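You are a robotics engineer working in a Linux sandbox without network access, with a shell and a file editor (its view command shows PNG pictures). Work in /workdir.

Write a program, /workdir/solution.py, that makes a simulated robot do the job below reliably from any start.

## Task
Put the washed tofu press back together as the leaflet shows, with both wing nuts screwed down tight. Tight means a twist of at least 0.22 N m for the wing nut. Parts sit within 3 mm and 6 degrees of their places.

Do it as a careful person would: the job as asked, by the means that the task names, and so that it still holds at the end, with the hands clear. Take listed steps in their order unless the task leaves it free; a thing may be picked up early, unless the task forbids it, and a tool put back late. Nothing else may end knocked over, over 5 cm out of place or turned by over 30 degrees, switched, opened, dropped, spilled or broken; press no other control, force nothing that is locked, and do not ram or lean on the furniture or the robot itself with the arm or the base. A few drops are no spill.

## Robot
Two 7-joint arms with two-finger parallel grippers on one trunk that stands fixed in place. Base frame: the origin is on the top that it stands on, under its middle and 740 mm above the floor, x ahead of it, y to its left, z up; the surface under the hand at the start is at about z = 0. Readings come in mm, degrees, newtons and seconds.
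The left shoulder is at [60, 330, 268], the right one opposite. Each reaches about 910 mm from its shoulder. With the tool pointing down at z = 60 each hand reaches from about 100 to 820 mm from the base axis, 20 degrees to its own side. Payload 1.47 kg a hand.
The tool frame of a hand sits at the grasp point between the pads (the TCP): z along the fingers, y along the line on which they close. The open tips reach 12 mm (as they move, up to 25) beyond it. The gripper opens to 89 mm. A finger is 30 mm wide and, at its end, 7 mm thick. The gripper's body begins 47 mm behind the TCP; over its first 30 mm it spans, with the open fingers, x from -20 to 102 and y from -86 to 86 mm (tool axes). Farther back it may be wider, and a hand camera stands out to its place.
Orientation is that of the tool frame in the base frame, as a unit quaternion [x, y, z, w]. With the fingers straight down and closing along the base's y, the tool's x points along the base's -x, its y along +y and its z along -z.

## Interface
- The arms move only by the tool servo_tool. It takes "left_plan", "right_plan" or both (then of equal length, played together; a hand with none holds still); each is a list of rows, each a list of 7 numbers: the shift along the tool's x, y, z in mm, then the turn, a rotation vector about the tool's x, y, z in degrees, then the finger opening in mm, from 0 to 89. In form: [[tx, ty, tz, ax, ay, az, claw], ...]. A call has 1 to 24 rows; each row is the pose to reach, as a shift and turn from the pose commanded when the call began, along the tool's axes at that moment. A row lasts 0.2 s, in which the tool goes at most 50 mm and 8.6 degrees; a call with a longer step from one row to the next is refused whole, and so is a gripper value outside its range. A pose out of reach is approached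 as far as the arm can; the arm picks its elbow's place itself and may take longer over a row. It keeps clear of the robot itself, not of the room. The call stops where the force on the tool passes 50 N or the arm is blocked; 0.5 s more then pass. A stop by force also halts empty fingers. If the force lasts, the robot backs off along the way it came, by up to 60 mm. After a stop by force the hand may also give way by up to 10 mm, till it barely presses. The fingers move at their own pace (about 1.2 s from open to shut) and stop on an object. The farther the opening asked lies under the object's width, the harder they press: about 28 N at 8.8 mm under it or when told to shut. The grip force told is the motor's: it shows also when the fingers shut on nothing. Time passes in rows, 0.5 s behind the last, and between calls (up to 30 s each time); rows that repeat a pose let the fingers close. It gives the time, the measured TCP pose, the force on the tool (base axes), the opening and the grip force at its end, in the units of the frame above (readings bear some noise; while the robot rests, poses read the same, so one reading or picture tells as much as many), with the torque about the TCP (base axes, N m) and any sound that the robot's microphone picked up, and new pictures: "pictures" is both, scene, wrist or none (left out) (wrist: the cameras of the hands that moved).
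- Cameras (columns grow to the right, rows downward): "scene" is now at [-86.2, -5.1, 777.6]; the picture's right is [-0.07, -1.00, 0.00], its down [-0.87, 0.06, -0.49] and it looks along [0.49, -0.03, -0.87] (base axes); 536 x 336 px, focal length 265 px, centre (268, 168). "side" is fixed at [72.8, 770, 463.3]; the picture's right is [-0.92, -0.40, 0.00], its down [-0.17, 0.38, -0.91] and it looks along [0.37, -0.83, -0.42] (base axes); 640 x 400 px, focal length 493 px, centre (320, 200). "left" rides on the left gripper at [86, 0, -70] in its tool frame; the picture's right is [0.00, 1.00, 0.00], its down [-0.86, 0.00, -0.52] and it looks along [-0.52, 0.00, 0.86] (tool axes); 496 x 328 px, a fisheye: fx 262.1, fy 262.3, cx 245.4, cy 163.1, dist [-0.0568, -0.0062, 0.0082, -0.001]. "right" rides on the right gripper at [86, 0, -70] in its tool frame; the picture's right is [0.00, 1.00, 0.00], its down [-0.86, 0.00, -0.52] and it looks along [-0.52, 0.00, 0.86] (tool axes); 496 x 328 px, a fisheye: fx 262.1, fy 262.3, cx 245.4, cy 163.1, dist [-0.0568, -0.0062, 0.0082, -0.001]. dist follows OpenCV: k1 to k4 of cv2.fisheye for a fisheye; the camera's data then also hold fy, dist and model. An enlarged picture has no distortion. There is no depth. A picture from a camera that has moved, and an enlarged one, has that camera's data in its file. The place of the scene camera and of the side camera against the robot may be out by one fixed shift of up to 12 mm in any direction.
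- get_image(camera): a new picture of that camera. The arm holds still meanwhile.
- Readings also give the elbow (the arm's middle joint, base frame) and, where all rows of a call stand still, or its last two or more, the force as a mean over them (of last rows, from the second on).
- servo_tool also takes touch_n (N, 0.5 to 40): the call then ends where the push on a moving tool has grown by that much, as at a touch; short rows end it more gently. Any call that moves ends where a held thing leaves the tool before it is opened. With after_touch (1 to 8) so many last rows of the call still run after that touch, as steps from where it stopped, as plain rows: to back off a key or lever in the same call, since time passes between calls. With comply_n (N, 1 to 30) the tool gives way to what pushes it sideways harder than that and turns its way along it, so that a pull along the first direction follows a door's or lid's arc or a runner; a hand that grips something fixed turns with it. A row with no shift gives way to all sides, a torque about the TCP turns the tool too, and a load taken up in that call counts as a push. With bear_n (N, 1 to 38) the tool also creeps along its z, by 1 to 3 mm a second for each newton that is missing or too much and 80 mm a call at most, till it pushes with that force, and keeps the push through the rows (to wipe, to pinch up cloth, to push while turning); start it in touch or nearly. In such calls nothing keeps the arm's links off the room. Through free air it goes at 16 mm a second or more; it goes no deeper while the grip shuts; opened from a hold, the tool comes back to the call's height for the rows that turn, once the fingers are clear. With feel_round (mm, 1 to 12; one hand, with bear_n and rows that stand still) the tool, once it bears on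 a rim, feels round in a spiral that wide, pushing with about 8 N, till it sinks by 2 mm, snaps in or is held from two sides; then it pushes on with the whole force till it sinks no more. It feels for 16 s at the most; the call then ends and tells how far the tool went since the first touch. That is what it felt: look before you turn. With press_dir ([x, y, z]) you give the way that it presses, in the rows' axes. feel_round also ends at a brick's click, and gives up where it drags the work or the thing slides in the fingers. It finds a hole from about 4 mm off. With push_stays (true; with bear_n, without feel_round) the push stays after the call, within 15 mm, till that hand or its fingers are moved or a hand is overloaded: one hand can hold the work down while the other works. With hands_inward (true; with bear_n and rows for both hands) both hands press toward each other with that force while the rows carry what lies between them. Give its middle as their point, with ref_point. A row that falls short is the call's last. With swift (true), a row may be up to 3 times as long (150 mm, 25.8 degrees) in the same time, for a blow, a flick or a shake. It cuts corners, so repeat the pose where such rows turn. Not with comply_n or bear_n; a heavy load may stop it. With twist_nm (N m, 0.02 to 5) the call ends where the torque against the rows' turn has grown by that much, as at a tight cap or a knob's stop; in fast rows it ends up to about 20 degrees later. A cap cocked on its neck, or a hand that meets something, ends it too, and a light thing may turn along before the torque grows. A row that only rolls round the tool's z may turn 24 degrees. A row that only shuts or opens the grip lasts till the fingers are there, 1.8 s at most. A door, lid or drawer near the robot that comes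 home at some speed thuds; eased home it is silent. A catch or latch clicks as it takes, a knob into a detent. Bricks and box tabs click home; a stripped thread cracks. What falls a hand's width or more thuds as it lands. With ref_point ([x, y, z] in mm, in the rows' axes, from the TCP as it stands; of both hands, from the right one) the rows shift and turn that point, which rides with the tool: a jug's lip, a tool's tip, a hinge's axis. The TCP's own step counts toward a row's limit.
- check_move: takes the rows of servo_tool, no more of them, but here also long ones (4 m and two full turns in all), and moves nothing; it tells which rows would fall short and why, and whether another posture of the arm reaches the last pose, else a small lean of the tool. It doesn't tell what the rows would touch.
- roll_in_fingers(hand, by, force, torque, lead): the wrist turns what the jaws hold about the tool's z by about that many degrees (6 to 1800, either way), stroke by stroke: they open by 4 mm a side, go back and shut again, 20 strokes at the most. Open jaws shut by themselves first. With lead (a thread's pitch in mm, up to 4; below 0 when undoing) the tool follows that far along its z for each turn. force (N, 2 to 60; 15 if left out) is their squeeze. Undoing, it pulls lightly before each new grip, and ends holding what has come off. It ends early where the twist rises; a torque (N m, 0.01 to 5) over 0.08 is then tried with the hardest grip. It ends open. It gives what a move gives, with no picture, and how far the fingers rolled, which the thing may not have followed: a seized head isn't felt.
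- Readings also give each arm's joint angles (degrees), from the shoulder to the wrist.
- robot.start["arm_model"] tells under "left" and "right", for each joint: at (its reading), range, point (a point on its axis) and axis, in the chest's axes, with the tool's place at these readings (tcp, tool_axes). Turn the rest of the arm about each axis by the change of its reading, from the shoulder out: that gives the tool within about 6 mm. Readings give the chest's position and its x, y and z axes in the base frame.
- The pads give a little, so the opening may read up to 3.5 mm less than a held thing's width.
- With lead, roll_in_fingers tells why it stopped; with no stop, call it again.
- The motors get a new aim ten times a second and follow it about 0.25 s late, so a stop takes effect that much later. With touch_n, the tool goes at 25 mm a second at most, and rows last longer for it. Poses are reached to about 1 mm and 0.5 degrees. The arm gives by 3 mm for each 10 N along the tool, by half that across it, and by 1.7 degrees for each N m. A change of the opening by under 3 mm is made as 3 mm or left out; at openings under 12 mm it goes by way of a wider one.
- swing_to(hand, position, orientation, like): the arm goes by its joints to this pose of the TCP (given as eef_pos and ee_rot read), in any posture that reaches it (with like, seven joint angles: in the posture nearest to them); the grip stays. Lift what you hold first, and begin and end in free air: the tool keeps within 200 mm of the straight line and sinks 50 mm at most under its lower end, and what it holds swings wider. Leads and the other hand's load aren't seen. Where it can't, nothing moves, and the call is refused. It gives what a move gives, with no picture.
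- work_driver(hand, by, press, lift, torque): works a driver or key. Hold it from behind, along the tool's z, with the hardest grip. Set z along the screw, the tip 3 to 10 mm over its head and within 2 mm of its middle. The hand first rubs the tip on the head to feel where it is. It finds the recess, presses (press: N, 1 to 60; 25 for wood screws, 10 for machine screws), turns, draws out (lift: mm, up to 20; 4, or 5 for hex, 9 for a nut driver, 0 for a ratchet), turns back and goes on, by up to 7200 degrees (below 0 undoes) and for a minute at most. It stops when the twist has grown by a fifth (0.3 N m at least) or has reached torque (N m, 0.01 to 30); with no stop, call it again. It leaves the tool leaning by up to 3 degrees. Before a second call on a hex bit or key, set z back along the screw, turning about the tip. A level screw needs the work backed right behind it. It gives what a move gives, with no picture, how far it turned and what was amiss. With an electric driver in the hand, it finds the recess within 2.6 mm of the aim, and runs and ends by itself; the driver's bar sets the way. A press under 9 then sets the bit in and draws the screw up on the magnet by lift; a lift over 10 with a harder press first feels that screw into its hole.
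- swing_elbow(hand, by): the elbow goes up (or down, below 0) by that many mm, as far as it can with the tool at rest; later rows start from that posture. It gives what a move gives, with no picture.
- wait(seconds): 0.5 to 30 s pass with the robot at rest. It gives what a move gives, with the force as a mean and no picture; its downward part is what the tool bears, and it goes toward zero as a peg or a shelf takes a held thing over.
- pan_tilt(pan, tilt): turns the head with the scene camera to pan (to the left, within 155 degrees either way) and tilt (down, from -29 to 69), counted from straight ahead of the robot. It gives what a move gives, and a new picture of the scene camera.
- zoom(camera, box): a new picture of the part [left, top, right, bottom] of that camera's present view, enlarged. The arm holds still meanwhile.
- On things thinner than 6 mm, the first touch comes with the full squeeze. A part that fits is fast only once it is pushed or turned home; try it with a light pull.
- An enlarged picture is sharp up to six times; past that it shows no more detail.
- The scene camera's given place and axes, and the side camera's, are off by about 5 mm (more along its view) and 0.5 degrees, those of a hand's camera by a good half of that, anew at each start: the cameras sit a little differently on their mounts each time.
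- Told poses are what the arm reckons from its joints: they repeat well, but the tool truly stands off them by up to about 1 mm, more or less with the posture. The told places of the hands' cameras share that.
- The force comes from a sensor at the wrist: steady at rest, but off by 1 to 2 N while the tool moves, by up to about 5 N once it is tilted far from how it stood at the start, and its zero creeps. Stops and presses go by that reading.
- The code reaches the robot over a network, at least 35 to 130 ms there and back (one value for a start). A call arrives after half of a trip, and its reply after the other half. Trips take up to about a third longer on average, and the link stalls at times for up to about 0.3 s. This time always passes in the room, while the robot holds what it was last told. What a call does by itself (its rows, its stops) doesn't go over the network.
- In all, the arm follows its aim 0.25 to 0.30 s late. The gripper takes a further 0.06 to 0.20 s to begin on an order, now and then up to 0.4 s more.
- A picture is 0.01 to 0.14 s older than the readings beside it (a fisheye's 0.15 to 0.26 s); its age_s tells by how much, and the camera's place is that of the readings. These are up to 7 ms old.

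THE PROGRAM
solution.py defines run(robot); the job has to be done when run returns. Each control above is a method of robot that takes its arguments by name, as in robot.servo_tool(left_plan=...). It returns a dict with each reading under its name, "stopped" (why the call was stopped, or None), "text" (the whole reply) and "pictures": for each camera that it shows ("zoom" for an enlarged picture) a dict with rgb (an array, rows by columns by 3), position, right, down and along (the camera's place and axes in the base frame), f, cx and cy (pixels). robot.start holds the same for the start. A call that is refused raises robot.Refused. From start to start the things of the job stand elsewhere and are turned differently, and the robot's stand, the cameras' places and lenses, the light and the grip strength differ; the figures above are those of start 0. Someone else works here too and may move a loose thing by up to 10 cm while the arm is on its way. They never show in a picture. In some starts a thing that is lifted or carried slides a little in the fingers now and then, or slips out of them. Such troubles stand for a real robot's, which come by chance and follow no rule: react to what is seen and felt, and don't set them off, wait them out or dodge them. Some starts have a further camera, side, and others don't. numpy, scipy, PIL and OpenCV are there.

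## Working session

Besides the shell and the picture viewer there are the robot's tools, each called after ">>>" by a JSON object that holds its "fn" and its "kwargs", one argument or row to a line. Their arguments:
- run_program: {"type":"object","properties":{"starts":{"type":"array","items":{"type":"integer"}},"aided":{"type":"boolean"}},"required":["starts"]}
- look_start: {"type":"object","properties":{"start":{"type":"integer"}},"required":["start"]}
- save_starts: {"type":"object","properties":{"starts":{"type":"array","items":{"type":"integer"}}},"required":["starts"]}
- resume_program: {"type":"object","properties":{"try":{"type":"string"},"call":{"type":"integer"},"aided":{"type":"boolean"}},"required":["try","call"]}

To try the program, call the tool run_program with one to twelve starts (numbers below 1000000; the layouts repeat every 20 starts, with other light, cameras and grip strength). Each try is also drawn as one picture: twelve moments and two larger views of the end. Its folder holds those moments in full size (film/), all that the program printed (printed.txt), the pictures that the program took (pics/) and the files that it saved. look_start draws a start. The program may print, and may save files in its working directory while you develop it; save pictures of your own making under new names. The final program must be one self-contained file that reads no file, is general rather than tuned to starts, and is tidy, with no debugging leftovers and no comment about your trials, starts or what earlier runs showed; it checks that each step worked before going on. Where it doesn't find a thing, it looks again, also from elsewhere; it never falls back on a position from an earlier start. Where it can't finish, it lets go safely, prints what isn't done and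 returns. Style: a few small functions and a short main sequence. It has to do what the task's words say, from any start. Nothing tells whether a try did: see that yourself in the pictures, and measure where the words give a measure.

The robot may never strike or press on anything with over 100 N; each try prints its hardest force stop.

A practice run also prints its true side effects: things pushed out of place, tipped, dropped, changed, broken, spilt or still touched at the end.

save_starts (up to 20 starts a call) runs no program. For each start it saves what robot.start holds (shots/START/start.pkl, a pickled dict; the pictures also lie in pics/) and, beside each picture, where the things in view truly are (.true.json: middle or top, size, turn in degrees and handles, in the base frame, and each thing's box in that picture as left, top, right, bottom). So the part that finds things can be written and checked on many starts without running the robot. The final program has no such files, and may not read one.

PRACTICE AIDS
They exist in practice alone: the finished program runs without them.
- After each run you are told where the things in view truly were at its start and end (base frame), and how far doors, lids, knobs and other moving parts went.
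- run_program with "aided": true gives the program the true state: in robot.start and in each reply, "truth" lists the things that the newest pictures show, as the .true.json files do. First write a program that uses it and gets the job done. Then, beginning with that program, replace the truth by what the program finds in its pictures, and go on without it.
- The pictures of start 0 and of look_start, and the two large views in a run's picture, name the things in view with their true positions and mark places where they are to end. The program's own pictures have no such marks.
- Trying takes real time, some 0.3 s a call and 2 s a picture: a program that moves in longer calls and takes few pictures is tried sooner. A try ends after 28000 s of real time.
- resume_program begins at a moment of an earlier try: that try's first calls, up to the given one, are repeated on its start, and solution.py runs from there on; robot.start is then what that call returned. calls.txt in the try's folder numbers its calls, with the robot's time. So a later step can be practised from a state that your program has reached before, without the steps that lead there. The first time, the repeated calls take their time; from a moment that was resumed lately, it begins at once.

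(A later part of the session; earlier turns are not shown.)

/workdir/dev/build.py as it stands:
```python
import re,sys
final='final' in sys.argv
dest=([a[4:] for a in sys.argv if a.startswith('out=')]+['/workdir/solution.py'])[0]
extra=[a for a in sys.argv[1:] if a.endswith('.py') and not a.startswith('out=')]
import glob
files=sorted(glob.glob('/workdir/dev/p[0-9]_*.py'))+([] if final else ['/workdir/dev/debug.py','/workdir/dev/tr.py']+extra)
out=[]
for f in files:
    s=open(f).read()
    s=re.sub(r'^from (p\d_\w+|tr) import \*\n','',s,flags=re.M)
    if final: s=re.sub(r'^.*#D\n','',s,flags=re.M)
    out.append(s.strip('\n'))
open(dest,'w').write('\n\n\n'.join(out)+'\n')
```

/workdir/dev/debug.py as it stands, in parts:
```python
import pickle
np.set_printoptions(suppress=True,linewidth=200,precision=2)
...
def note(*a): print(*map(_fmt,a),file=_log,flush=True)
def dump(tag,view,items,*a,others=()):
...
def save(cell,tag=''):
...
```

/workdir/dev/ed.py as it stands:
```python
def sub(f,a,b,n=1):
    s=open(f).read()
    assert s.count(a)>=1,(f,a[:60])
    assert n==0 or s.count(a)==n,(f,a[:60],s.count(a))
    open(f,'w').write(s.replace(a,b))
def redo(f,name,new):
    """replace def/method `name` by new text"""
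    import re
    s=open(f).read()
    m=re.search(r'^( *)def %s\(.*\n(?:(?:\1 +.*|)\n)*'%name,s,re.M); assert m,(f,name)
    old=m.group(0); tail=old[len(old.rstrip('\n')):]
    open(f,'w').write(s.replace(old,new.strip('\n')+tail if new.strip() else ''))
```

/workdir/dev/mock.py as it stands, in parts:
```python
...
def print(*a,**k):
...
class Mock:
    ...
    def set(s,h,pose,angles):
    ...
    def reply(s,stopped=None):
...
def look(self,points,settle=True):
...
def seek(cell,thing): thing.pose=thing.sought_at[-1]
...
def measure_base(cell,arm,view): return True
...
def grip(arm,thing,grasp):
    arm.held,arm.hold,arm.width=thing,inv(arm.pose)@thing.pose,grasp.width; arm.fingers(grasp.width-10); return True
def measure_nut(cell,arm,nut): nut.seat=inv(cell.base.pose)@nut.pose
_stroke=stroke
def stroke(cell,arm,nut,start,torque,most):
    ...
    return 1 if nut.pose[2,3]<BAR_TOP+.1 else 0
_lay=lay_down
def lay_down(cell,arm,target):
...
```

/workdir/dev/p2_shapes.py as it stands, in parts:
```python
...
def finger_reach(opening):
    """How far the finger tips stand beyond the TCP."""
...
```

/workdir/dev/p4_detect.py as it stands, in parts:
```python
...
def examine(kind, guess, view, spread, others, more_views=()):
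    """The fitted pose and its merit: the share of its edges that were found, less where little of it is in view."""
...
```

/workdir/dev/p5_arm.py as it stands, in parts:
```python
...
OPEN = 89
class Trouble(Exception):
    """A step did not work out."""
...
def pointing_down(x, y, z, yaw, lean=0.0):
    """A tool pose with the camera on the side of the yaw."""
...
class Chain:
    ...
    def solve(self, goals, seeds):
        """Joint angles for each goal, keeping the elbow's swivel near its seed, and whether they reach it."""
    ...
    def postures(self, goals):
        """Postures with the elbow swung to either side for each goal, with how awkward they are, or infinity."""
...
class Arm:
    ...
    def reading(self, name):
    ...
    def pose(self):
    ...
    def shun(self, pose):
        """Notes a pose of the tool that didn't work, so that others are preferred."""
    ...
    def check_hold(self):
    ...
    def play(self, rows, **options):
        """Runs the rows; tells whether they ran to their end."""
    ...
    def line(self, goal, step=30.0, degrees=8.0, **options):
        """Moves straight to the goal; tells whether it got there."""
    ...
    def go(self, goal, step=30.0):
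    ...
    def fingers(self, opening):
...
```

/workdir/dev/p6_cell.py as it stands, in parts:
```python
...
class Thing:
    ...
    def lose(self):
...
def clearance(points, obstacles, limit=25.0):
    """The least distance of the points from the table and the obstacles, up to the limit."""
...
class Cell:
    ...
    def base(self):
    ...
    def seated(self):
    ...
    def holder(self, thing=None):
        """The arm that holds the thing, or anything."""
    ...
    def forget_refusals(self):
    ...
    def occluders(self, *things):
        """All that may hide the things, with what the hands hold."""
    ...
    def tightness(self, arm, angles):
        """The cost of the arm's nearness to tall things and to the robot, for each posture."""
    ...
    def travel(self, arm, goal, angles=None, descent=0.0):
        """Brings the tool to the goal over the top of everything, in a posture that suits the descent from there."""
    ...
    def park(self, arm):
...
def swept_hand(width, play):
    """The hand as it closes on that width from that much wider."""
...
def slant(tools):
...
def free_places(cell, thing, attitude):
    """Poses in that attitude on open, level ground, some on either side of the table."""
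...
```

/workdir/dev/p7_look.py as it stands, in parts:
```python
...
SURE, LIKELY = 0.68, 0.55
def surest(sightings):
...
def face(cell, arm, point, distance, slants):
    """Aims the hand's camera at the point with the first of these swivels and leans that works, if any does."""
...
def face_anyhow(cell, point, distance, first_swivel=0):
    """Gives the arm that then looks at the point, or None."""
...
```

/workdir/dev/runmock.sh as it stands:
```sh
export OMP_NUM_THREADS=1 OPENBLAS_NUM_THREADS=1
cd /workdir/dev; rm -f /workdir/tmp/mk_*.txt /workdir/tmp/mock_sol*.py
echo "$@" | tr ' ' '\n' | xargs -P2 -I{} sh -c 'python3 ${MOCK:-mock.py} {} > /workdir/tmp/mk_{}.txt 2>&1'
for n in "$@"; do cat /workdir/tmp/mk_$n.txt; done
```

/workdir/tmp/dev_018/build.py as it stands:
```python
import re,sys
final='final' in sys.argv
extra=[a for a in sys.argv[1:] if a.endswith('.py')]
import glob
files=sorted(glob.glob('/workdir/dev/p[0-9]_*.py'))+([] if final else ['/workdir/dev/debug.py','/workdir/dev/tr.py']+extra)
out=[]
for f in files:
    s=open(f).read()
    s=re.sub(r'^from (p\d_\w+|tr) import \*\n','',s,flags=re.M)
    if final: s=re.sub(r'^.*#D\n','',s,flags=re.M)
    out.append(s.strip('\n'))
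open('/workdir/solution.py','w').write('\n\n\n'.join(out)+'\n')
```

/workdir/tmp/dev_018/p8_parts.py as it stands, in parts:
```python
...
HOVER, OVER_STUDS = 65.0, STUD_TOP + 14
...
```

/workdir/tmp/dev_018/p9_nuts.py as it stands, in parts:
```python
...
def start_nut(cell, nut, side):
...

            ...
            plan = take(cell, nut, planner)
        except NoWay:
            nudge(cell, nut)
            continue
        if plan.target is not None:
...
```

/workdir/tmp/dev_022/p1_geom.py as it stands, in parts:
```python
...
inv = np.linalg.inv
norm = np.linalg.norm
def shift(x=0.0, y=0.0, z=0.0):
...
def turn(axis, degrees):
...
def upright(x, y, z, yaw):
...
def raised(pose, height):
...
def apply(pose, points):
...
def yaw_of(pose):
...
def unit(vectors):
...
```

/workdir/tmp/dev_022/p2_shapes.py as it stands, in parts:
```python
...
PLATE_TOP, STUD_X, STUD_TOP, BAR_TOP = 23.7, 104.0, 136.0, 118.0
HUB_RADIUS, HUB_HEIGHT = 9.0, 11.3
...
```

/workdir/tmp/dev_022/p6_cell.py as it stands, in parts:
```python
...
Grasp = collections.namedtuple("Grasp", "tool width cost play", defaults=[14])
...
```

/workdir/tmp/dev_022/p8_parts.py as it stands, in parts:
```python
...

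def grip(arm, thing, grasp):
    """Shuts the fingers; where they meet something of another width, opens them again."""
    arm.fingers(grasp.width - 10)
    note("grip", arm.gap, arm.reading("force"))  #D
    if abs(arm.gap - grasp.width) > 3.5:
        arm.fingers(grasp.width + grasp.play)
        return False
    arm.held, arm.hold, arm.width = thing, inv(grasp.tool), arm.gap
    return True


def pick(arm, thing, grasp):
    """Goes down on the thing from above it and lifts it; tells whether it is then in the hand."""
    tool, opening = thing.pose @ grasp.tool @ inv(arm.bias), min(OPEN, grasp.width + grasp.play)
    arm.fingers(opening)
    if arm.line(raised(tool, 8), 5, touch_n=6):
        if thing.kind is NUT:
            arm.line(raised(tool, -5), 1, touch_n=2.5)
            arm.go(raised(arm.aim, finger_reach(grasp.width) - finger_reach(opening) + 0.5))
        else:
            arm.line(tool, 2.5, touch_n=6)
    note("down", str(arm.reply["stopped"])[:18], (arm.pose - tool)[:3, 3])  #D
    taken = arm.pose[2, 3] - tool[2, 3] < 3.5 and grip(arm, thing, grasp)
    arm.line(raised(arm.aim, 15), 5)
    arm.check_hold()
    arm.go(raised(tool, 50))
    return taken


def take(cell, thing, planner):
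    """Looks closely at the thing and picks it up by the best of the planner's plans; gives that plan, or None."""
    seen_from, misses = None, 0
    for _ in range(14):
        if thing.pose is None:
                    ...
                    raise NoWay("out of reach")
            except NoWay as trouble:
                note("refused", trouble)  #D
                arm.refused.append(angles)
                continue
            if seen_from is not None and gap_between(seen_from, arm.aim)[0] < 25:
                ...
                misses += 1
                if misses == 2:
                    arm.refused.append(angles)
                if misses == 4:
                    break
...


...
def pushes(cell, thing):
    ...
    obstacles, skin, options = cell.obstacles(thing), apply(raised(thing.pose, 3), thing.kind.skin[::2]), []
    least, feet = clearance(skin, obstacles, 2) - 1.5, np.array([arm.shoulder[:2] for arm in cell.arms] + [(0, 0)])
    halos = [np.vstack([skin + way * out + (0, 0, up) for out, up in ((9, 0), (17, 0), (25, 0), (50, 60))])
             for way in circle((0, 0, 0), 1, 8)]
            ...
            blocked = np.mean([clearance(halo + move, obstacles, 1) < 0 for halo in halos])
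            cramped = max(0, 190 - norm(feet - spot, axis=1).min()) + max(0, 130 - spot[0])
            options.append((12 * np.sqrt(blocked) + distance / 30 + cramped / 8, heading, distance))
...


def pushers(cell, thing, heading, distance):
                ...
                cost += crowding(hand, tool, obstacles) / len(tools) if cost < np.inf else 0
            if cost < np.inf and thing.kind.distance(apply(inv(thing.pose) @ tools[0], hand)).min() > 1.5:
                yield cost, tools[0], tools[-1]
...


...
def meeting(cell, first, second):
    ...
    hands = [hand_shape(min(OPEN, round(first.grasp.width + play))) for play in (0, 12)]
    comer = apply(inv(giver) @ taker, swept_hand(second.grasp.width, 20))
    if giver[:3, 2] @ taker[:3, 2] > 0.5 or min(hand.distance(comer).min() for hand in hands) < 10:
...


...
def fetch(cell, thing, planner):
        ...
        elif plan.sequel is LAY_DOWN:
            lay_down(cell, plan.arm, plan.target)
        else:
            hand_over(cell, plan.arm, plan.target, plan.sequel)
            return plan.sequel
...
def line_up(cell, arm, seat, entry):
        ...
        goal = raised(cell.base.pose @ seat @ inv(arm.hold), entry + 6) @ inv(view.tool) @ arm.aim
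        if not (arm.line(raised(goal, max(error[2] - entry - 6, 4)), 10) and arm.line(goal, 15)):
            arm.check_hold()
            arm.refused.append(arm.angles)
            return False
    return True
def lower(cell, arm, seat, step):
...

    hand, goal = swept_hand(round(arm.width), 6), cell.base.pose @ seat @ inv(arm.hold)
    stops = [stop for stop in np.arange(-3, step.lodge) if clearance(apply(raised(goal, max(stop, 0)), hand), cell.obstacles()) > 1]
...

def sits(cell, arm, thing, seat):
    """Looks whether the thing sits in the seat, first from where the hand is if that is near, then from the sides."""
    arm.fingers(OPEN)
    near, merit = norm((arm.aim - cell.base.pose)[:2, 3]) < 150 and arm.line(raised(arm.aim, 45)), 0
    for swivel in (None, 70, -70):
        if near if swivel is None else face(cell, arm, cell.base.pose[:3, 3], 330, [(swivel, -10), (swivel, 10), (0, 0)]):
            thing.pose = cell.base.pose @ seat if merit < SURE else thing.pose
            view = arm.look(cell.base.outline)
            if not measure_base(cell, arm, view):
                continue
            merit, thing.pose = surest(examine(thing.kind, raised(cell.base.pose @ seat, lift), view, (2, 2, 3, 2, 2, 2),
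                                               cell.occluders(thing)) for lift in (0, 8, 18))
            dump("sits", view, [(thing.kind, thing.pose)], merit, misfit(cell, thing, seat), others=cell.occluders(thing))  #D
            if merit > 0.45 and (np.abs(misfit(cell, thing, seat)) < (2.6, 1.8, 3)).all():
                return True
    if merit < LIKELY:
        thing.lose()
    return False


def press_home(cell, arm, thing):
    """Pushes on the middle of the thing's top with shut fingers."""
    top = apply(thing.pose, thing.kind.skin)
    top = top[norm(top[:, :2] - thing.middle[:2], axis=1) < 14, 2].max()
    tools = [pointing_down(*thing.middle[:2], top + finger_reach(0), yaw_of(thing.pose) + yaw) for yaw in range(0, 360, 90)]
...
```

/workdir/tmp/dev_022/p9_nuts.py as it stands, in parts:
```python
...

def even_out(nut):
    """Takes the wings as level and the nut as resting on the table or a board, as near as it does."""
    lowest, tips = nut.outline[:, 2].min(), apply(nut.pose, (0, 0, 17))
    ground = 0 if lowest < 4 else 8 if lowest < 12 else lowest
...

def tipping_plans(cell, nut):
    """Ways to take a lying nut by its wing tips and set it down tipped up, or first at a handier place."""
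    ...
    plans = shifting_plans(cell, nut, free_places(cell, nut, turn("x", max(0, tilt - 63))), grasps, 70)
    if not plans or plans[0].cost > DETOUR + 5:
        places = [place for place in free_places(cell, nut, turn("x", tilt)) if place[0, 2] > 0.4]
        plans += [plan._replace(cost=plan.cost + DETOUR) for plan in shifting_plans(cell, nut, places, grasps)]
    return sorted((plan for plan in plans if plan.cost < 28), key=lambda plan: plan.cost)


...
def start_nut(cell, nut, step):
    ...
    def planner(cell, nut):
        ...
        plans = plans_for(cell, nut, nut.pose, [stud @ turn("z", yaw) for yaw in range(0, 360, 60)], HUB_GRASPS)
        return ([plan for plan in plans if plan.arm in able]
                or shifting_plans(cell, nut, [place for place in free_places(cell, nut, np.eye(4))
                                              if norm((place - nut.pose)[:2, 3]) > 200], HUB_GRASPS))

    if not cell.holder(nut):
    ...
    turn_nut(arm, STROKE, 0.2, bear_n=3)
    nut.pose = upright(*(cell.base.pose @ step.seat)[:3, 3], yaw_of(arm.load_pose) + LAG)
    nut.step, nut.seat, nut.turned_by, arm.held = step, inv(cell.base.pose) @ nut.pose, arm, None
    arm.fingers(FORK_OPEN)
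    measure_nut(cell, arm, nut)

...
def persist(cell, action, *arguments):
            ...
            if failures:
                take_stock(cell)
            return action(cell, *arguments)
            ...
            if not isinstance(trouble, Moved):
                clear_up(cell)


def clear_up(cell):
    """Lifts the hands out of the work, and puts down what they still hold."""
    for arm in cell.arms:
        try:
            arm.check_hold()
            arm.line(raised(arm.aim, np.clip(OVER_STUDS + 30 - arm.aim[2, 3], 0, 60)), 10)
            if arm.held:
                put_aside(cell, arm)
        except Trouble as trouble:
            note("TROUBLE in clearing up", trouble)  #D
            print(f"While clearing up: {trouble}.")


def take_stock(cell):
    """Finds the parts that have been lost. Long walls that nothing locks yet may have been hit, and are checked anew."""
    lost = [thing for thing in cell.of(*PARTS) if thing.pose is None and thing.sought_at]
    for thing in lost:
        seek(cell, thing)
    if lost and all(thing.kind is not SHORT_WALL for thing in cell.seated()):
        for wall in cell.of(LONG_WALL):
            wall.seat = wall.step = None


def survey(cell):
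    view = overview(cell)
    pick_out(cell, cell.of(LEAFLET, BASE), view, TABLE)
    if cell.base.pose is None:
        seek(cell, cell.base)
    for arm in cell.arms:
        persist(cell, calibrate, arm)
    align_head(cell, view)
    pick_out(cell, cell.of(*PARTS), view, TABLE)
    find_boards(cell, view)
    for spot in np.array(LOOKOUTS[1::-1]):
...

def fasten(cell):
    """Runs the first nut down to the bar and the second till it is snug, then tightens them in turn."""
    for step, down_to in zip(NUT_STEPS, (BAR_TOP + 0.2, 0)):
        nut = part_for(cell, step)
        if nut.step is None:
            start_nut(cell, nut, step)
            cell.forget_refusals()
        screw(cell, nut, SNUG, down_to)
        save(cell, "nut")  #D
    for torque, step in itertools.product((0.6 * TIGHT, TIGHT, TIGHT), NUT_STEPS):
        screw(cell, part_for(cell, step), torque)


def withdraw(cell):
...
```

```bash
cd /workdir/dev; cat > /workdir/tmp/e1.py <<'EOF'
import sys; sys.path.insert(0,'/workdir/dev')
from ed import *
f='p8_parts.py'
redo(f,'grip','''
def grip(arm, thing, grasp):
    """Shuts the fingers; where they meet something of another width, opens them again."""
    arm.fingers(grasp.width - grasp.slack - 10)
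    note("grip", arm.gap, arm.reading("force"))  #D
    if not -3.5 - grasp.slack < arm.gap - grasp.width < 3.5:
        arm.fingers(grasp.width + grasp.play)
        return False
    arm.held, arm.hold, arm.width = thing, inv(grasp.tool), arm.gap
    return True
''')
redo(f,'pick','''
def pick(arm, thing, grasp):
    """Goes down on the thing from above it and lifts it; tells whether it is then in the hand."""
    tool, opening = thing.pose @ grasp.tool @ inv(arm.bias), min(OPEN, grasp.width + grasp.play)
    arm.fingers(opening)
    if arm.line(raised(tool, 8), 5, touch_n=6):
        if thing.kind is NUT:
            arm.line(raised(tool, -5), 1, touch_n=2.5)
            arm.go(raised(arm.aim, finger_reach(grasp.width - grasp.slack) - finger_reach(opening) + 0.5))
        else:
            arm.line(tool, 2.5, touch_n=6)
    note("down", str(arm.reply["stopped"])[:18], (arm.pose - tool)[:3, 3])  #D
    taken = arm.pose[2, 3] - tool[2, 3] < 3.5 and grip(arm, thing, grasp)
    free = arm.line(raised(arm.aim, 15), 5, touch_n=12)
    arm.check_hold()
    if taken and not free:
        note("stuck", arm.reply["stopped"])  #D
        arm.line(tool, 3, touch_n=4)
        let_go(arm)
    arm.go(raised(tool, 50))
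    return taken and free
''')
sub(f,'''                note("refused", trouble)  #D
                arm.refused.append(angles)
''','''                note("refused", trouble)  #D
                arm.shun(thing.pose @ grasp.tool)
''')
sub(f,'''                if misses == 2:
                    arm.refused.append(angles)
''','''                if misses >= 2:
                    arm.shun(thing.pose @ grasp.tool)
''')
sub(f,'''            except NoWay as trouble:
                note("refused", trouble)  #D
''','''            except NoWay:
                note("refused", sys.exc_info()[1])  #D
''')
sub(f,'''    least, feet = clearance(skin, obstacles, 2) - 1.5, np.array([arm.shoulder[:2] for arm in cell.arms] + [(0, 0)])
''','''    least = clearance(skin, obstacles, 2) - 1.5
''')
sub(f,'norm(feet - spot','norm(cell.feet - spot')
sub(f,'@ tools[0], hand)).min()','@ tools[0], hand.skin)).min()')
sub(f,'swept_hand(second.grasp.width, 20))','swept_hand(second.grasp.width, 20).skin)')
sub(f,'''    hand, goal = swept_hand(round(arm.width), 6), cell''','''    hand, goal = swept_hand(round(arm.width), 6).skin, cell''')
redo(f,'nudge','''
def best_push(cell, thing):
    """The cost of the best push, the arm and its posture, and the tool's poses at the start and the end."""
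    best, tried = (np.inf,) * 5, set()
    for cost, heading, distance in pushes(cell, thing):
        if cost + 4 > best[0]:
            break
        ways = [] if heading in tried else list(pushers(cell, thing, heading, distance))
        for arm in cell.arms if ways else ():
            tried.add(heading)
            angles, costs = cell.postures(arm, [first for _, first, _ in ways], 80)
            ends, reached = arm.chain.solve(np.array([last for *_, last in ways]), angles)
            costs += np.where(reached, cell.tightness(arm, ends), np.inf) + [cost + way[0] for way in ways]
            k = costs.argmin()
            best = min(best, (costs[k], arm, angles[k], *ways[k][1:]), key=lambda option: option[0])
    return best


def nudge(cell, thing):
    """Pushes a thing that can't be taken where it lies into the open."""
    for _ in range(4):
        cost, arm, angles, first, last = best_push(cell, thing)
        if cost == np.inf:
            break
        note("nudge", thing.kind.name, cost, arm.name, thing.middle, (last - first)[:2, 3], slant(first), angles)  #D
        arm.fingers(0)
        arm.shun(first)
        try:
            cell.travel(arm, raised(first, HOVER), angles)
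        except NoWay:
            continue
        if arm.line(raised(first, 30)) and arm.line(first, 4, touch_n=4):
            arm.line(last, 4, touch_n=5)
            way = (arm.aim - first)[:3, 3] * (1, 1, 0)
            thing.pose = shift(*unit(way) * max(0, norm(way) - 8)) @ thing.pose
            arm.line(shift(*-3 * unit(way)) @ arm.aim)
        arm.line(raised(arm.aim, HOVER))
        return
    thing.lose()
    raise Trouble(f"the {thing.kind.name} lies where it can be neither taken nor pushed")
''')
sub(f,'''            lay_down(cell, plan.arm, plan.target)
        else:''','''            lay_down(cell, plan.arm, plan.target)
            thing.shifts += 1
        else:''')
sub(f,'''        if not (arm.line(raised(goal, max(error[2] - entry - 6, 4)), 10) and arm.line(goal, 15)):
            arm.check_hold()
            arm.refused.append(arm.angles)
''','''        if not (arm.line(raised(goal, max(error[2] - entry - 6, 4)), 10) and arm.line(goal, 5, touch_n=7)):
            arm.check_hold()
            arm.shun(cell.base.pose @ seat @ inv(arm.hold))
''')
redo(f,'sits','''
def sits(cell, arm, thing, seat):
    """Looks whether the thing sits in the seat, first from where the hand is if that is near, then also from the sides."""
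    arm.fingers(OPEN)
    near, merit, views = norm((arm.aim - cell.base.pose)[:2, 3]) < 150 and arm.line(raised(arm.aim, 45)), 0, []
    for swivel in (None, 70, -70):
        if near if swivel is None else face(cell, arm, cell.base.pose[:3, 3], 330, [(swivel, -10), (swivel, 10), (0, 0)]):
            thing.pose = cell.base.pose @ seat if merit < SURE else thing.pose
            view, before = arm.look(cell.base.outline), cell.base.pose
            unmoved = measure_base(cell, arm, view)
            for earlier in views:
                earlier.pose = cell.base.pose @ inv(before) @ earlier.pose
            if not unmoved:
                continue
            merit, thing.pose = surest(examine(thing.kind, raised(cell.base.pose @ seat, lift), view, (2, 2, 3, 2, 2, 2),
                                               cell.occluders(thing), views) for lift in (0, 8, 18))
            dump("sits", view, [(thing.kind, thing.pose)], merit, misfit(cell, thing, seat), others=cell.occluders(thing))  #D
            if merit > 0.45 and (np.abs(misfit(cell, thing, seat)) < (2.6, 1.8, 3)).all():
                return True
            views.append(view)
    if merit < LIKELY:
        thing.lose()
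    return False
''')

f='p9_nuts.py'
sub(f,'''def tipping_plans(cell, nut):''','''def loose_grasps(nut, ground):
    """Ways to grab the nut from any side and at a slant; it may turn in them, so they serve only to shift it."""
    grasps = []
    for heading in yaw_of(nut.pose) + np.arange(0, 360, 18):
        frame = upright(*nut.middle[:2], ground + 1.5, heading)
        across = apply(inv(frame), nut.outline)[:, 1]
        width, middle = round(np.ptp(across)), (across.min() + across.max()) / 2
        for lean in (-36, -28, -20, 0, 20, 32, 44):
            corner = (15 - abs(lean) / 3) * np.sin(np.radians(abs(lean)))
            tool = frame @ pointing_down(0, middle, corner, 0, lean) @ shift(lean / 3, 0, -finger_reach(width))
            skew = abs(np.sin(np.radians(2 * (heading - yaw_of(nut.pose)))))
            grasps.append(Grasp(inv(nut.pose) @ tool, width, 3 + 2 * skew, 14, width - 17))
    return grasps


def tipping_plans(cell, nut):''')
sub(f,'''    if not plans or plans[0].cost > DETOUR + 5:
        places = [place for place in free_places(cell, nut, turn("x", tilt)) if place[0, 2] > 0.4]
        plans += [plan._replace(cost=plan.cost + DETOUR) for plan in shifting_plans(cell, nut, places, grasps)]
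    return sorted((plan for plan in plans if plan.cost < 28), key=lambda plan: plan.cost)
''','''    plans, detour = [plan for plan in plans if plan.cost < 28], DETOUR * (1 + nut.shifts)
    if not plans or plans[0].cost > detour + 5:
        places = [place for place in free_places(cell, nut, turn("x", tilt)) if place[0, 2] > 0.4]
        plans += [plan._replace(cost=plan.cost + detour)
                  for plan in shifting_plans(cell, nut, places, grasps + loose_grasps(nut, ground)) if plan.cost < 30]
    return sorted(plans, key=lambda plan: plan.cost)
''')
sub(f,'''        even_out(nut)
        stud = cell.base.pose @ step.seat
''','''        ground, stud = even_out(nut), cell.base.pose @ step.seat
''')
sub(f,'''        return ([plan for plan in plans if plan.arm in able]
                or shifting_plans(cell, nut, [place for place in free_places(cell, nut, np.eye(4))
                                              if norm((place - nut.pose)[:2, 3]) > 200], HUB_GRASPS))
''','''        places = (place for place in free_places(cell, nut, np.eye(4)) if norm((place - nut.pose)[:2, 3]) > 100)
        return ([plan for plan in plans if plan.arm in able and plan.cost < 20 + DETOUR * nut.shifts]
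                or shifting_plans(cell, nut, places, HUB_GRASPS + loose_grasps(nut, ground)))
''')
sub(f,'''    nut.pose = upright(*(cell.base.pose @ step.seat)[:3, 3], yaw_of(arm.load_pose) + LAG)
    nut.step, nut.seat, nut.turned_by, arm.held = step, inv(cell.base.pose) @ nut.pose, arm, None
''','''    nut.pose = upright(*(cell.base.pose @ step.seat)[:3, 3], yaw_of(arm.load_pose) + LAG)
    nut.step, nut.seat, arm.held = step, inv(cell.base.pose) @ nut.pose, None
    nut.turned_by = arm
''')
redo(f,'stroke','''
def release_nut(cell, arm, nut, degrees):
    """Opens the jaws after the nut has been turned by about that much, and looks at it."""
    nut.pose = nut.pose @ turn("z", -degrees)
    arm.fingers(FORK_OPEN)
    measure_nut(cell, arm, nut)


def turned_since(arm, yaw):
    return (yaw - yaw_of(arm.pose) + 20) % 360 - 20
''')
redo(f,'screw','''
def run_down(cell, nut, down_to):
    """Screws the nut down its stud, with the jaws loosely round it, until it is snug or down to that height."""
    arm = nut.turned_by
    start = sweep(cell, arm, nut.pose)[1]
    for _ in range(24):
        left = (nut.pose[2, 3] - down_to) / PITCH * 360
        if left < 40:
            return
        degrees, yaw = min(fork(cell, arm, nut, start), left + LAG), yaw_of(arm.pose)
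        snug = turn_nut(arm, degrees, SNUG, pace=10 if nut.pose[2, 3] < BAR_TOP + 1.2 else 20)
        release_nut(cell, arm, nut, max(0, turned_since(arm, yaw) - LAG))
        if snug and nut.pose[2, 3] < BAR_TOP + 2:
            return
    raise Trouble("a wing nut doesn't go down its stud")


def tighten(cell, nut, torque):
    """Grips the nut hard and turns it in small steps until it takes the torque."""
    arm = nut.turned_by
    start = sweep(cell, arm, nut.pose)[1]
    for _ in range(8):
        degrees, yaw = fork(cell, arm, nut, start), yaw_of(arm.pose)
        idle, taken = arm.reading("wrist_torque")[2], [0.0]
        arm.fingers(2 * HUB_RADIUS - 10)
        note("gripped", arm.gap, arm.reading("force"), arm.reading("wrist_torque"))  #D
        while taken[-1] < torque and turned_since(arm, yaw) < degrees and sum(np.array(taken) > 0.2) < 20:
            arm.play([[0, 0, 0, 0, 0, 2 if taken[-1] > 0.07 or len(taken) < 4 else 5, arm.opening]] * 3)
            taken.append(arm.reading("wrist_torque")[2] - idle)
        note("steps", idle, np.array(taken), turned_since(arm, yaw), arm.gap, arm.reading("force"))  #D
        release_nut(cell, arm, nut, turned_since(arm, yaw))
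        if taken[-1] >= torque and nut.pose[2, 3] < BAR_TOP + 3:
            return
    raise Trouble("a wing nut doesn't get tight")
''')
redo(f,'fasten','''
def fasten(cell):
    """Runs the first nut down to the bar and the second till it is snug, then tightens them in turn."""
    for step, down_to in zip(NUT_STEPS, (BAR_TOP + 0.2, 0)):
        nut = part_for(cell, step)
        if nut.step is None:
            start_nut(cell, nut, step)
            cell.forget_refusals()
        run_down(cell, nut, down_to)
        save(cell, "nut")  #D
    for torque, step in itertools.product((0.6 * TIGHT, TIGHT, TIGHT), NUT_STEPS):
        tighten(cell, part_for(cell, step), torque)
''')
redo(f,'clear_up','''
def clear_up(cell):
    """Lifts the hands out of the work, puts down what they still hold, and takes them to the side."""
    for arm in cell.arms:
        try:
            arm.check_hold()
            arm.line(raised(arm.aim, np.clip(OVER_STUDS + 30 - arm.aim[2, 3], 0, 60)), 10)
            if arm.held:
                put_aside(cell, arm)
            cell.park(arm)
        except Trouble as trouble:
            note("TROUBLE in clearing up", trouble)  #D
            print(f"While clearing up: {trouble}.")
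''')
redo(f,'take_stock','''
def take_stock(cell):
    """Looks at the base and finds the parts that have been lost.

    Long walls that nothing locks yet may have been hit, and are checked anew; a nut found on a stud stays there.
    """
    arm = None if cell.holder() else face_anyhow(cell, cell.base.pose[:3, 3], 330)
    if arm is not None:
        measure_base(cell, arm, arm.look(cell.base.outline))
    lost = [thing for thing in cell.of(*PARTS) if thing.pose is None and thing.sought_at]
    for thing in lost:
        seek(cell, thing)
    if lost and all(thing.kind is not SHORT_WALL for thing in cell.seated()):
        for wall in cell.of(LONG_WALL):
            wall.seat = wall.step = None
    for nut, step in itertools.product(cell.of(NUT), NUT_STEPS):
        if nut in lost and stands(nut) and misfit(cell, nut, step.seat)[0] < 5:
            nut.step, nut.seat = step, inv(cell.base.pose) @ nut.pose
            nut.turned_by = min(cell.arms, key=lambda arm: sweep(cell, arm, nut.pose)[0])
''')
sub('debug.py','import pickle','import pickle, sys')
f='mock.py'
s=open(f).read()
a=s.index('_stroke=stroke'); b=s.index('_lay=lay_down')
s=s[:a]+'''_rel=release_nut
def release_nut(cell,arm,nut,degrees):
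    _rel(cell,arm,nut,degrees); nut.pose=raised(nut.pose,max(-3.5,BAR_TOP-nut.pose[2,3]))
def run_down(cell,nut,down_to,f=run_down): f(cell,nut,BAR_TOP)
def tighten(cell,nut,torque):
    arm=nut.turned_by; fork(cell,arm,nut,sweep(cell,arm,nut.pose)[1]); release_nut(cell,arm,nut,5)
'''+s[b:]
s=s.replace('arm.fingers(grasp.width-10); return True','arm.fingers(grasp.width-grasp.slack-10); return True')
open(f,'w').write(s)
EOF
python3 /workdir/tmp/e1.py && python3 build.py && time bash runmock.sh 2 5 15 16
```

```text
2 cpu 53 calls 396 slr:l17 lol:r4 lol:l4 shl:l8 shl:r9 lid:r5 crr:r3 wit:r16 wit:r7 wit:r4 wit:r4 wit:l21 wit:l7 wit:l4 wit:r4
5 cpu 63 calls 400 slr:l10 lol:l5 lol:l4 shl:l8 shl:l9 lid:r4 crr:r4 wit:l20 wit:l8 wit:l3 wit:l4 wit:r15 wit:r7 wit:r4 wit:r5
15 cpu 47 calls 383 slr:l10 lol:l4 lol:l4 shl:l7 shl:l8 lid:l5 crr:r4 wit:l19 wit:r11 wit:r4 wit:l5 wit:l12 wit:r4 wit:r5
16 cpu 42 calls 380 slr:r6 lol:l4 lol:l4 shl:l8 shl:r8 lid:r4 crr:r4 wit:r12 wit:r4 wit:r4 wit:l21 wit:l6 wit:l4 wit:l5
real	1m48.382s
user	3m27.210s
sys	0m1.235s
```

```bash
cd /workdir/dev; time bash runmock.sh 0 1 3 4 6 7 8 9 10 11 12 13 14 17 18 19
```

```text
0 cpu 85 calls 385 slr:r21 lol:l4 lol:l3 shl:l7 shl:r9 lid:r4 crr:r4 wit:r8 wit:r4 wit:r5 wit:r15 wit:r7 wit:r4 wit:r5
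1 cpu 60 calls 395 slr:l14 lol:l5 lol:l4 shl:l9 shl:l8 lid:r5 crr:r3 wit:l18 wit:l6 wit:l3 wit:l6 wit:r14 wit:r7 wit:r4 wit:l5
3 cpu 54 calls 395 slr:l11 lol:l4 lol:l4 shl:l8 shl:l8 lid:r4 crr:r4 wit:l15 wit:l7 wit:l4 wit:r6 wit:r15 wit:r7 wit:r4 wit:r4
4 cpu 64 calls 404 slr:l13 lol:l5 lol:l4 shl:l9 shl:l8 lid:l5 crr:r4 wit:l16 wit:l7 wit:l4 wit:r5 wit:r16 wit:l7 wit:l4 wit:l4
6 cpu 63 calls 401 slr:l20 lol:l4 lol:l4 shl:l7 shl:l8 lid:r5 crr:r3 wit:l19 wit:l6 wit:l3 wit:l4 wit:r15 wit:r7 wit:r4 wit:r5
7 cpu 56 calls 384 slr:r9 lol:r4 lol:r3 shl:l7 shl:l9 lid:r4 crr:r3 wit:r9 wit:r4 wit:l4 wit:r15 wit:r7 wit:r4 wit:r4
8 cpu 55 calls 385 slr:r6 lol:l4 lol:l4 shl:l7 shl:l8 lid:r4 crr:r3 wit:l8 wit:r4 wit:r4 wit:l17 wit:l6 wit:l3 wit:l5
9 cpu 56 calls 376 slr:l17 lol:l4 lol:l4 shl:l7 shl:l9 lid:r5 crr:r3 wit:l8 wit:r3 wit:r3 wit:l16 wit:l7 wit:r3 wit:r3
10 cpu 74 calls 397 slr:l14 lol:l6 lol:l4 shl:l8 shl:l8 lid:l6 crr:r4 wit:l17 wit:l7 wit:l6 wit:l6 wit:r15 wit:r7 wit:r4 wit:r5
11 cpu 52 calls 375 slr:l12 lol:l4 lol:l4 shl:l8 shl:l7 lid:r4 crr:r3 wit:l19 wit:l6 wit:l3 wit:l4 wit:r13 wit:r4 wit:l4
12 cpu 50 calls 365 slr:l12 lol:l4 lol:l3 shl:l8 shl:r8 lid:r4 crr:r3 wit:r9 wit:r4 wit:l4 wit:r13 wit:r4 wit:r4
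13 cpu 54 calls 381 slr:r6 lol:r4 lol:l3 shl:l8 shl:r8 lid:r4 crr:r3 wit:l17 wit:l7 wit:l3 wit:l4 wit:r14 wit:r3 wit:r4
14 cpu 67 calls 393 slr:l10 lol:l4 lol:l4 shl:l7 shl:l7 lid:r4 crr:r3 wit:l16 wit:l7 wit:l3 wit:l4 wit:r16 wit:r7 wit:r4 wit:l4
17 cpu 60 calls 406 slr:r9 lol:r4 lol:l4 shl:l8 shl:r9 lid:r4 crr:r4 wit:l15 wit:l8 wit:l4 wit:r4 wit:r15 wit:r7 wit:r4 wit:l5
18 cpu 63 calls 380 slr:r8 lol:r4 lol:l3 shl:l7 shl:l8 lid:r4 crr:r4 wit:l16 wit:r7 wit:r4 wit:r4 wit:r15 wit:r4 wit:r4
19 cpu 64 calls 395 slr:l15 lol:l5 lol:l4 shl:l7 shl:l8 lid:r4 crr:r3 wit:l15 wit:l9 wit:r4 wit:r3 wit:r15 wit:r7 wit:r4 wit:r5
real	8m20.374s
user	16m26.770s
sys	0m4.732s
```

```bash
cd /workdir/dev; python3 build.py; mkdir -p ../tmp/dev_028; cp p*_*.py ../tmp/dev_028/
```

```text
(no output)
```

>>> {"fn": "run_program", "kwargs": {
  "starts": [2,5,15,12,16,1,14,17]
}}

```text
start 2: the program ran to its end; ended at 2180 s after 1661 calls; force stops 0; side effects: none; picture: runs/028_start2/film.png
truly, at the start (base frame, mm): tofu press base middle [297.0, -13.0, 68.0], turned 158.0 degrees; slotted floor middle [246.0, 369.0, 19.0], turned -98.0 degrees; long side wall middle [338.0, 267.0, 38.0], turned -87.0 degrees; short end wall middle [220.0, -220.0, 36.0], turned 13.0 degrees; long side wall middle [418.0, 271.0, 38.0], turned -87.0 degrees; short end wall middle [234.0, -284.0, 36.0], turned 13.0 degrees; pressing lid middle [342.0, -368.0, 41.0], turned 113.0 degrees; cross bar middle [413.0, -274.0, 24.0], turned -77.0 degrees; wing nut middle [57.0, 227.0, 9.0], turned -156.0 degrees; wing nut middle [226.0, -350.0, 17.0], turned -30.0 degrees; tofu press leaflet middle [585.0, 10.0, 133.0], turned -90.0 degrees; first tofu press board middle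 [323.0, 266.0, 9.0], turned -87.0 degrees; second tofu press board middle [304.0, -298.0, 9.0], turned -77.0 degrees
truly, at the end (base frame, mm): tofu press base middle [293.0, -14.0, 68.0], turned 158.0 degrees; slotted floor middle [293.0, -14.0, 30.0], turned 158.0 degrees; long side wall middle [307.0, 20.0, 49.0], turned -22.0 degrees; short end wall middle [364.0, -42.0, 52.0], turned 68.0 degrees; long side wall middle [279.0, -48.0, 49.0], turned -22.0 degrees; short end wall middle [223.0, 15.0, 52.0], turned 68.0 degrees; pressing lid middle [293.0, -13.0, 69.0], turned 159.0 degrees; cross bar middle [293.0, -13.0, 110.0], turned -22.0 degrees; wing nut middle [196.0, 24.0, 129.0], turned 161.0 degrees; wing nut middle [390.0, -52.0, 129.0], turned 49.0 degrees
That didn't work: the slotted floor slipped out.
That didn't work: the long wall doesn't sit in its place.
That didn't work: the short wall slipped out.
That didn't work: the wing nut slipped out.
That didn't work: the wing nut slipped out.
That didn't work: the wing nut slipped out.
That didn't work: the wing nut slipped out.
That didn't work: the wing nut slipped out.
The press is together and both wing nuts are tight.

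start 5: the program ran to its end; ended at 1297 s after 944 calls; force stops 0; side effects: none; picture: runs/028_start5/film.png
truly, at the start (base frame, mm): tofu press base middle [269.0, 76.0, 68.0], turned 173.0 degrees; slotted floor middle [269.0, 491.0, 16.0], turned -91.0 degrees; long side wall middle [385.0, 360.0, 38.0], turned -87.0 degrees; short end wall middle [240.0, -192.0, 36.0], turned 13.0 degrees; long side wall middle [465.0, 365.0, 38.0], turned -87.0 degrees; short end wall middle [254.0, -256.0, 36.0], turned 13.0 degrees; pressing lid middle [378.0, -352.0, 41.0], turned 90.0 degrees; cross bar middle [434.0, -245.0, 24.0], turned -77.0 degrees; wing nut middle [79.0, 231.0, 9.0], turned -3.0 degrees; wing nut middle [248.0, -336.0, 17.0], turned -172.0 degrees; tofu press leaflet middle [634.0, 30.0, 133.0], turned -90.0 degrees; first tofu press board middle [370.0, 359.0, 9.0], turned -87.0 degrees; second tofu press board middle [325.0, -270.0, 9.0], turned -77.0 degrees
truly, at the end (base frame, mm): tofu press base middle [269.0, 78.0, 68.0], turned 173.0 degrees; slotted floor middle [269.0, 78.0, 30.0], turned 173.0 degrees; long side wall middle [273.0, 115.0, 49.0], turned -7.0 degrees; short end wall middle [344.0, 69.0, 52.0], turned -97.0 degrees; long side wall middle [264.0, 41.0, 49.0], turned 173.0 degrees; short end wall middle [193.0, 88.0, 52.0], turned -97.0 degrees; pressing lid middle [270.0, 79.0, 69.0], turned 173.0 degrees; cross bar middle [268.0, 78.0, 110.0], turned -7.0 degrees; wing nut middle [372.0, 66.0, 129.0], turned 47.0 degrees; wing nut middle [166.0, 91.0, 129.0], turned 177.0 degrees
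The press is together and both wing nuts are tight.

start 15: the program ran to its end; ended at 668 s after 503 calls; force stops 0; side effects: none; picture: runs/028_start15/film.png
truly, at the start (base frame, mm): tofu press base middle [345.0, 108.0, 68.0], turned -161.0 degrees; slotted floor middle [224.0, 529.0, 16.0], turned 172.0 degrees; long side wall middle [372.0, 435.0, 38.0], turned -101.0 degrees; short end wall middle [279.0, -110.0, 36.0], turned -7.0 degrees; long side wall middle [450.0, 419.0, 38.0], turned -101.0 degrees; short end wall middle [271.0, -175.0, 36.0], turned -7.0 degrees; pressing lid middle [365.0, -272.0, 41.0], turned -97.0 degrees; cross bar middle [443.0, -226.0, 24.0], turned -97.0 degrees; wing nut middle [166.0, 322.0, 9.0], turned 28.0 degrees; wing nut middle [252.0, -287.0, 17.0], turned 151.0 degrees; tofu press leaflet middle [604.0, 39.0, 133.0], turned -90.0 degrees; first tofu press board middle [357.0, 438.0, 9.0], turned -101.0 degrees; second tofu press board middle [332.0, -212.0, 9.0], turned -97.0 degrees
truly, at the end (base frame, mm): tofu press base middle [345.0, 108.0, 68.0], turned -161.0 degrees; slotted floor middle [345.0, 108.0, 30.0], turned -161.0 degrees; long side wall middle [333.0, 143.0, 49.0], turned -161.0 degrees; short end wall middle [273.0, 84.0, 52.0], turned -71.0 degrees; long side wall middle [357.0, 73.0, 49.0], turned -161.0 degrees; short end wall middle [417.0, 132.0, 52.0], turned -71.0 degrees; pressing lid middle [346.0, 109.0, 69.0], turned -161.0 degrees; cross bar middle [344.0, 108.0, 110.0], turned -161.0 degrees; wing nut middle [162.0, 315.0, 9.0], turned 12.0 degrees; wing nut middle [255.0, -288.0, 17.0], turned 150.0 degrees
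That didn't work: the long wall slipped out.
That didn't work: the left hand was held up: out of reach.
While clearing up: there is no room for the wing nut.
That didn't work: the left arm doesn't reach.
While clearing up: there is no room for the wing nut.
That didn't work: the left arm doesn't reach.
While clearing up: there is no room for the wing nut.
That didn't work: the left arm doesn't reach.
While clearing up: there is no room for the wing nut.
That didn't work: the left arm doesn't reach.
While clearing up: there is no room for the wing nut.
That didn't work: the left arm doesn't reach.
While clearing up: there is no room for the wing nut.
That didn't work: the left arm doesn't reach.
While clearing up: there is no room for the wing nut.
That didn't work: the left arm doesn't reach.
While clearing up: there is no room for the wing nut.
That didn't work: the left arm doesn't reach.
While clearing up: there is no room for the wing nut.
That didn't work: the left arm doesn't reach.
While clearing up: there is no room for the wing nut.
That didn't work: the left arm doesn't reach.
While clearing up: there is no room for the wing nut.
That didn't work: the left arm doesn't reach.
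Not done: the left arm doesn't reach. The wing nuts are not tight. Not in place: wing nut, wing nut.

start 12: the program ran to its end; ended at 1291 s after 1007 calls; force stops 0; side effects: none; picture: runs/028_start12/film.png
truly, at the start (base frame, mm): tofu press base middle [388.0, -44.0, 68.0], turned -87.0 degrees; slotted floor middle [272.0, 392.0, 16.0], turned -107.0 degrees; long side wall middle [383.0, 254.0, 38.0], turned -91.0 degrees; short end wall middle [276.0, -257.0, 36.0], turned 1.0 degrees; long side wall middle [463.0, 253.0, 38.0], turned -91.0 degrees; short end wall middle [278.0, -322.0, 36.0], turned 1.0 degrees; pressing lid middle [385.0, -404.0, 41.0], turned -89.0 degrees; cross bar middle [455.0, -347.0, 24.0], turned -89.0 degrees; wing nut middle [163.0, 175.0, 9.0], turned 179.0 degrees; wing nut middle [246.0, -473.0, 17.0], turned -43.0 degrees; first tofu press board middle [368.0, 254.0, 9.0], turned -91.0 degrees; tofu press leaflet middle [635.0, -40.0, 133.0], turned -90.0 degrees; second tofu press board middle [343.0, -350.0, 9.0], turned -89.0 degrees
truly, at the end (base frame, mm): tofu press base middle [387.0, -44.0, 68.0], turned -87.0 degrees; slotted floor middle [387.0, -43.0, 30.0], turned -87.0 degrees; long side wall middle [350.0, -45.0, 49.0], turned -87.0 degrees; short end wall middle [390.0, -119.0, 52.0], turned 3.0 degrees; long side wall middle [424.0, -42.0, 49.0], turned -88.0 degrees; short end wall middle [384.0, 32.0, 52.0], turned 2.0 degrees; pressing lid middle [387.0, -44.0, 69.0], turned -88.0 degrees; cross bar middle [387.0, -43.0, 110.0], turned -88.0 degrees; wing nut middle [391.0, -148.0, 129.0], turned 33.0 degrees; wing nut middle [382.0, 60.0, 129.0], turned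 152.0 degrees
The press is together and both wing nuts are tight.

start 16: the program ran to its end; ended at 1426 s after 1114 calls; force stops 0; side effects: none; picture: runs/028_start16/film.png
truly, at the start (base frame, mm): tofu press base middle [325.0, -53.0, 68.0], turned 164.0 degrees; slotted floor middle [240.0, 199.0, 17.0], turned 31.0 degrees; long side wall middle [378.0, 297.0, 38.0], turned -89.0 degrees; short end wall middle [280.0, -286.0, 36.0], turned 3.0 degrees; long side wall middle [458.0, 299.0, 38.0], turned -89.0 degrees; short end wall middle [283.0, -351.0, 36.0], turned 3.0 degrees; pressing lid middle [392.0, -430.0, 41.0], turned -87.0 degrees; cross bar middle [541.0, -412.0, 8.0], turned -87.0 degrees; wing nut middle [90.0, 237.0, 9.0], turned -118.0 degrees; wing nut middle [243.0, -474.0, 17.0], turned 97.0 degrees; first tofu press board middle [363.0, 297.0, 9.0], turned -89.0 degrees; tofu press leaflet middle [632.0, -5.0, 133.0], turned -89.0 degrees; second tofu press board middle [350.0, -377.0, 9.0], turned -87.0 degrees
truly, at the end (base frame, mm): tofu press base middle [322.0, -50.0, 68.0], turned 163.0 degrees; slotted floor middle [322.0, -50.0, 30.0], turned -17.0 degrees; long side wall middle [333.0, -15.0, 49.0], turned -17.0 degrees; short end wall middle [395.0, -73.0, 52.0], turned 73.0 degrees; long side wall middle [311.0, -86.0, 49.0], turned -17.0 degrees; short end wall middle [249.0, -28.0, 52.0], turned 73.0 degrees; pressing lid middle [322.0, -50.0, 69.0], turned -17.0 degrees; cross bar middle [322.0, -50.0, 110.0], turned -17.0 degrees; wing nut middle [222.0, -20.0, 129.0], turned 102.0 degrees; wing nut middle [421.0, -80.0, 129.0], turned 73.0 degrees
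That didn't work: the long wall slipped out.
That didn't work: the wing nut slipped out.
That didn't work: the wing nut slipped out.
The press is together and both wing nuts are tight.

start 1: the program ran to its end; ended at 1482 s after 1093 calls; force stops 0; side effects: none; picture: runs/028_start1/film.png
truly, at the start (base frame, mm): tofu press base middle [289.0, 123.0, 68.0], turned -8.0 degrees; slotted floor middle [197.0, 496.0, 14.0], turned 169.0 degrees; long side wall middle [371.0, 396.0, 38.0], turned -96.0 degrees; short end wall middle [256.0, -146.0, 36.0], turned 10.0 degrees; long side wall middle [451.0, 388.0, 38.0], turned -96.0 degrees; short end wall middle [267.0, -210.0, 36.0], turned 10.0 degrees; pressing lid middle [353.0, -338.0, 41.0], turned -68.0 degrees; cross bar middle [407.0, -102.0, 20.0], turned 130.0 degrees; wing nut middle [200.0, 403.0, 9.0], turned -27.0 degrees; wing nut middle [264.0, -361.0, 17.0], turned 5.0 degrees; tofu press leaflet middle [630.0, 45.0, 133.0], turned -90.0 degrees; first tofu press board middle [357.0, 398.0, 9.0], turned -96.0 degrees; second tofu press board middle [336.0, -228.0, 9.0], turned -80.0 degrees
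truly, at the end (base frame, mm): tofu press base middle [288.0, 124.0, 68.0], turned -8.0 degrees; slotted floor middle [289.0, 125.0, 30.0], turned 172.0 degrees; long side wall middle [294.0, 161.0, 49.0], turned 172.0 degrees; short end wall middle [364.0, 114.0, 52.0], turned 82.0 degrees; long side wall middle [284.0, 88.0, 49.0], turned 172.0 degrees; short end wall middle [213.0, 135.0, 52.0], turned -98.0 degrees; pressing lid middle [289.0, 124.0, 69.0], turned -8.0 degrees; cross bar middle [289.0, 125.0, 110.0], turned 172.0 degrees; wing nut middle [185.0, 139.0, 129.0], turned 165.0 degrees; wing nut middle [391.0, 110.0, 129.0], turned 65.0 degrees
The press is together and both wing nuts are tight.

start 14: the program ran to its end; ended at 5020 s after 2708 calls; force stops 0; side effects: none; picture: runs/028_start14/film.png
truly, at the start (base frame, mm): tofu press base middle [305.0, 1.0, 68.0], turned -170.0 degrees; slotted floor middle [297.0, 433.0, 17.0], turned -138.0 degrees; long side wall middle [389.0, 312.0, 38.0], turned -91.0 degrees; short end wall middle [302.0, -145.0, 36.0], turned 0.0 degrees; long side wall middle [469.0, 311.0, 38.0], turned -91.0 degrees; short end wall middle [301.0, -210.0, 36.0], turned 0.0 degrees; pressing lid middle [406.0, -295.0, 41.0], turned -90.0 degrees; cross bar middle [478.0, -241.0, 24.0], turned -90.0 degrees; wing nut middle [181.0, 275.0, 9.0], turned 83.0 degrees; wing nut middle [250.0, -301.0, 17.0], turned -107.0 degrees; first tofu press board middle [374.0, 312.0, 9.0], turned -91.0 degrees; tofu press leaflet middle [637.0, 19.0, 133.0], turned -90.0 degrees; second tofu press board middle [366.0, -240.0, 9.0], turned -90.0 degrees
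truly, at the end (base frame, mm): tofu press base middle [286.0, -18.0, 68.0], turned -180.0 degrees; slotted floor middle [285.0, -17.0, 30.0], turned -180.0 degrees; long side wall middle [286.0, -55.0, 49.0], turned -180.0 degrees; short end wall middle [210.0, -18.0, 52.0], turned 90.0 degrees; long side wall middle [285.0, 19.0, 49.0], turned -180.0 degrees; short end wall middle [361.0, -17.0, 52.0], turned -90.0 degrees; pressing lid middle [286.0, -17.0, 69.0], turned 0.0 degrees; cross bar middle [286.0, -17.0, 110.0], turned 0.0 degrees; wing nut middle [182.0, -18.0, 129.0], turned -103.0 degrees; wing nut middle [390.0, -17.0, 129.0], turned -40.0 degrees
That didn't work: the slotted floor slipped out.
That didn't work: the short wall slipped out.
That didn't work: the short wall can't be got hold of.
That didn't work: the short wall can't be got hold of.
That didn't work: the short wall can't be got hold of.
That didn't work: the short wall can't be got hold of.
That didn't work: the short wall can't be got hold of.
That didn't work: the short wall can't be got hold of.
That didn't work: the short wall can't be got hold of.
That didn't work: the short wall can't be got hold of.
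That didn't work: the wing nut slipped out.
The press is together and both wing nuts are tight.

start 17: the program ran to its end; ended at 1261 s after 988 calls; force stops 0; side effects: none; picture: runs/028_start17/film.png
truly, at the start (base frame, mm): tofu press base middle [285.0, -41.0, 68.0], turned -138.0 degrees; slotted floor middle [277.0, 310.0, 22.0], turned -91.0 degrees; long side wall middle [376.0, 268.0, 38.0], turned -91.0 degrees; short end wall middle [300.0, -264.0, 36.0], turned -5.0 degrees; long side wall middle [456.0, 266.0, 38.0], turned -91.0 degrees; short end wall middle [295.0, -329.0, 36.0], turned -5.0 degrees; pressing lid middle [385.0, -456.0, 41.0], turned -83.0 degrees; cross bar middle [468.0, -374.0, 24.0], turned -95.0 degrees; wing nut middle [225.0, 372.0, 17.0], turned 94.0 degrees; wing nut middle [266.0, -418.0, 17.0], turned -49.0 degrees; first tofu press board middle [361.0, 268.0, 9.0], turned -91.0 degrees; tofu press leaflet middle [631.0, -23.0, 133.0], turned -91.0 degrees; second tofu press board middle [357.0, -364.0, 9.0], turned -95.0 degrees
truly, at the end (base frame, mm): tofu press base middle [285.0, -40.0, 68.0], turned -138.0 degrees; slotted floor middle [285.0, -40.0, 30.0], turned -138.0 degrees; long side wall middle [310.0, -68.0, 49.0], turned -138.0 degrees; short end wall middle [228.0, -90.0, 52.0], turned -48.0 degrees; long side wall middle [261.0, -12.0, 49.0], turned -138.0 degrees; short end wall middle [342.0, 11.0, 52.0], turned 132.0 degrees; pressing lid middle [286.0, -40.0, 69.0], turned -138.0 degrees; cross bar middle [285.0, -41.0, 110.0], turned -139.0 degrees; wing nut middle [363.0, 29.0, 130.0], turned 92.0 degrees; wing nut middle [207.0, -109.0, 129.0], turned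 11.0 degrees
That didn't work: the wing nut slipped out.
That didn't work: the right arm was held up: stopped (right hand): the held thing left the tool; the commanded pose is now the measured one.
The press is together and both wing nuts are tight.
```

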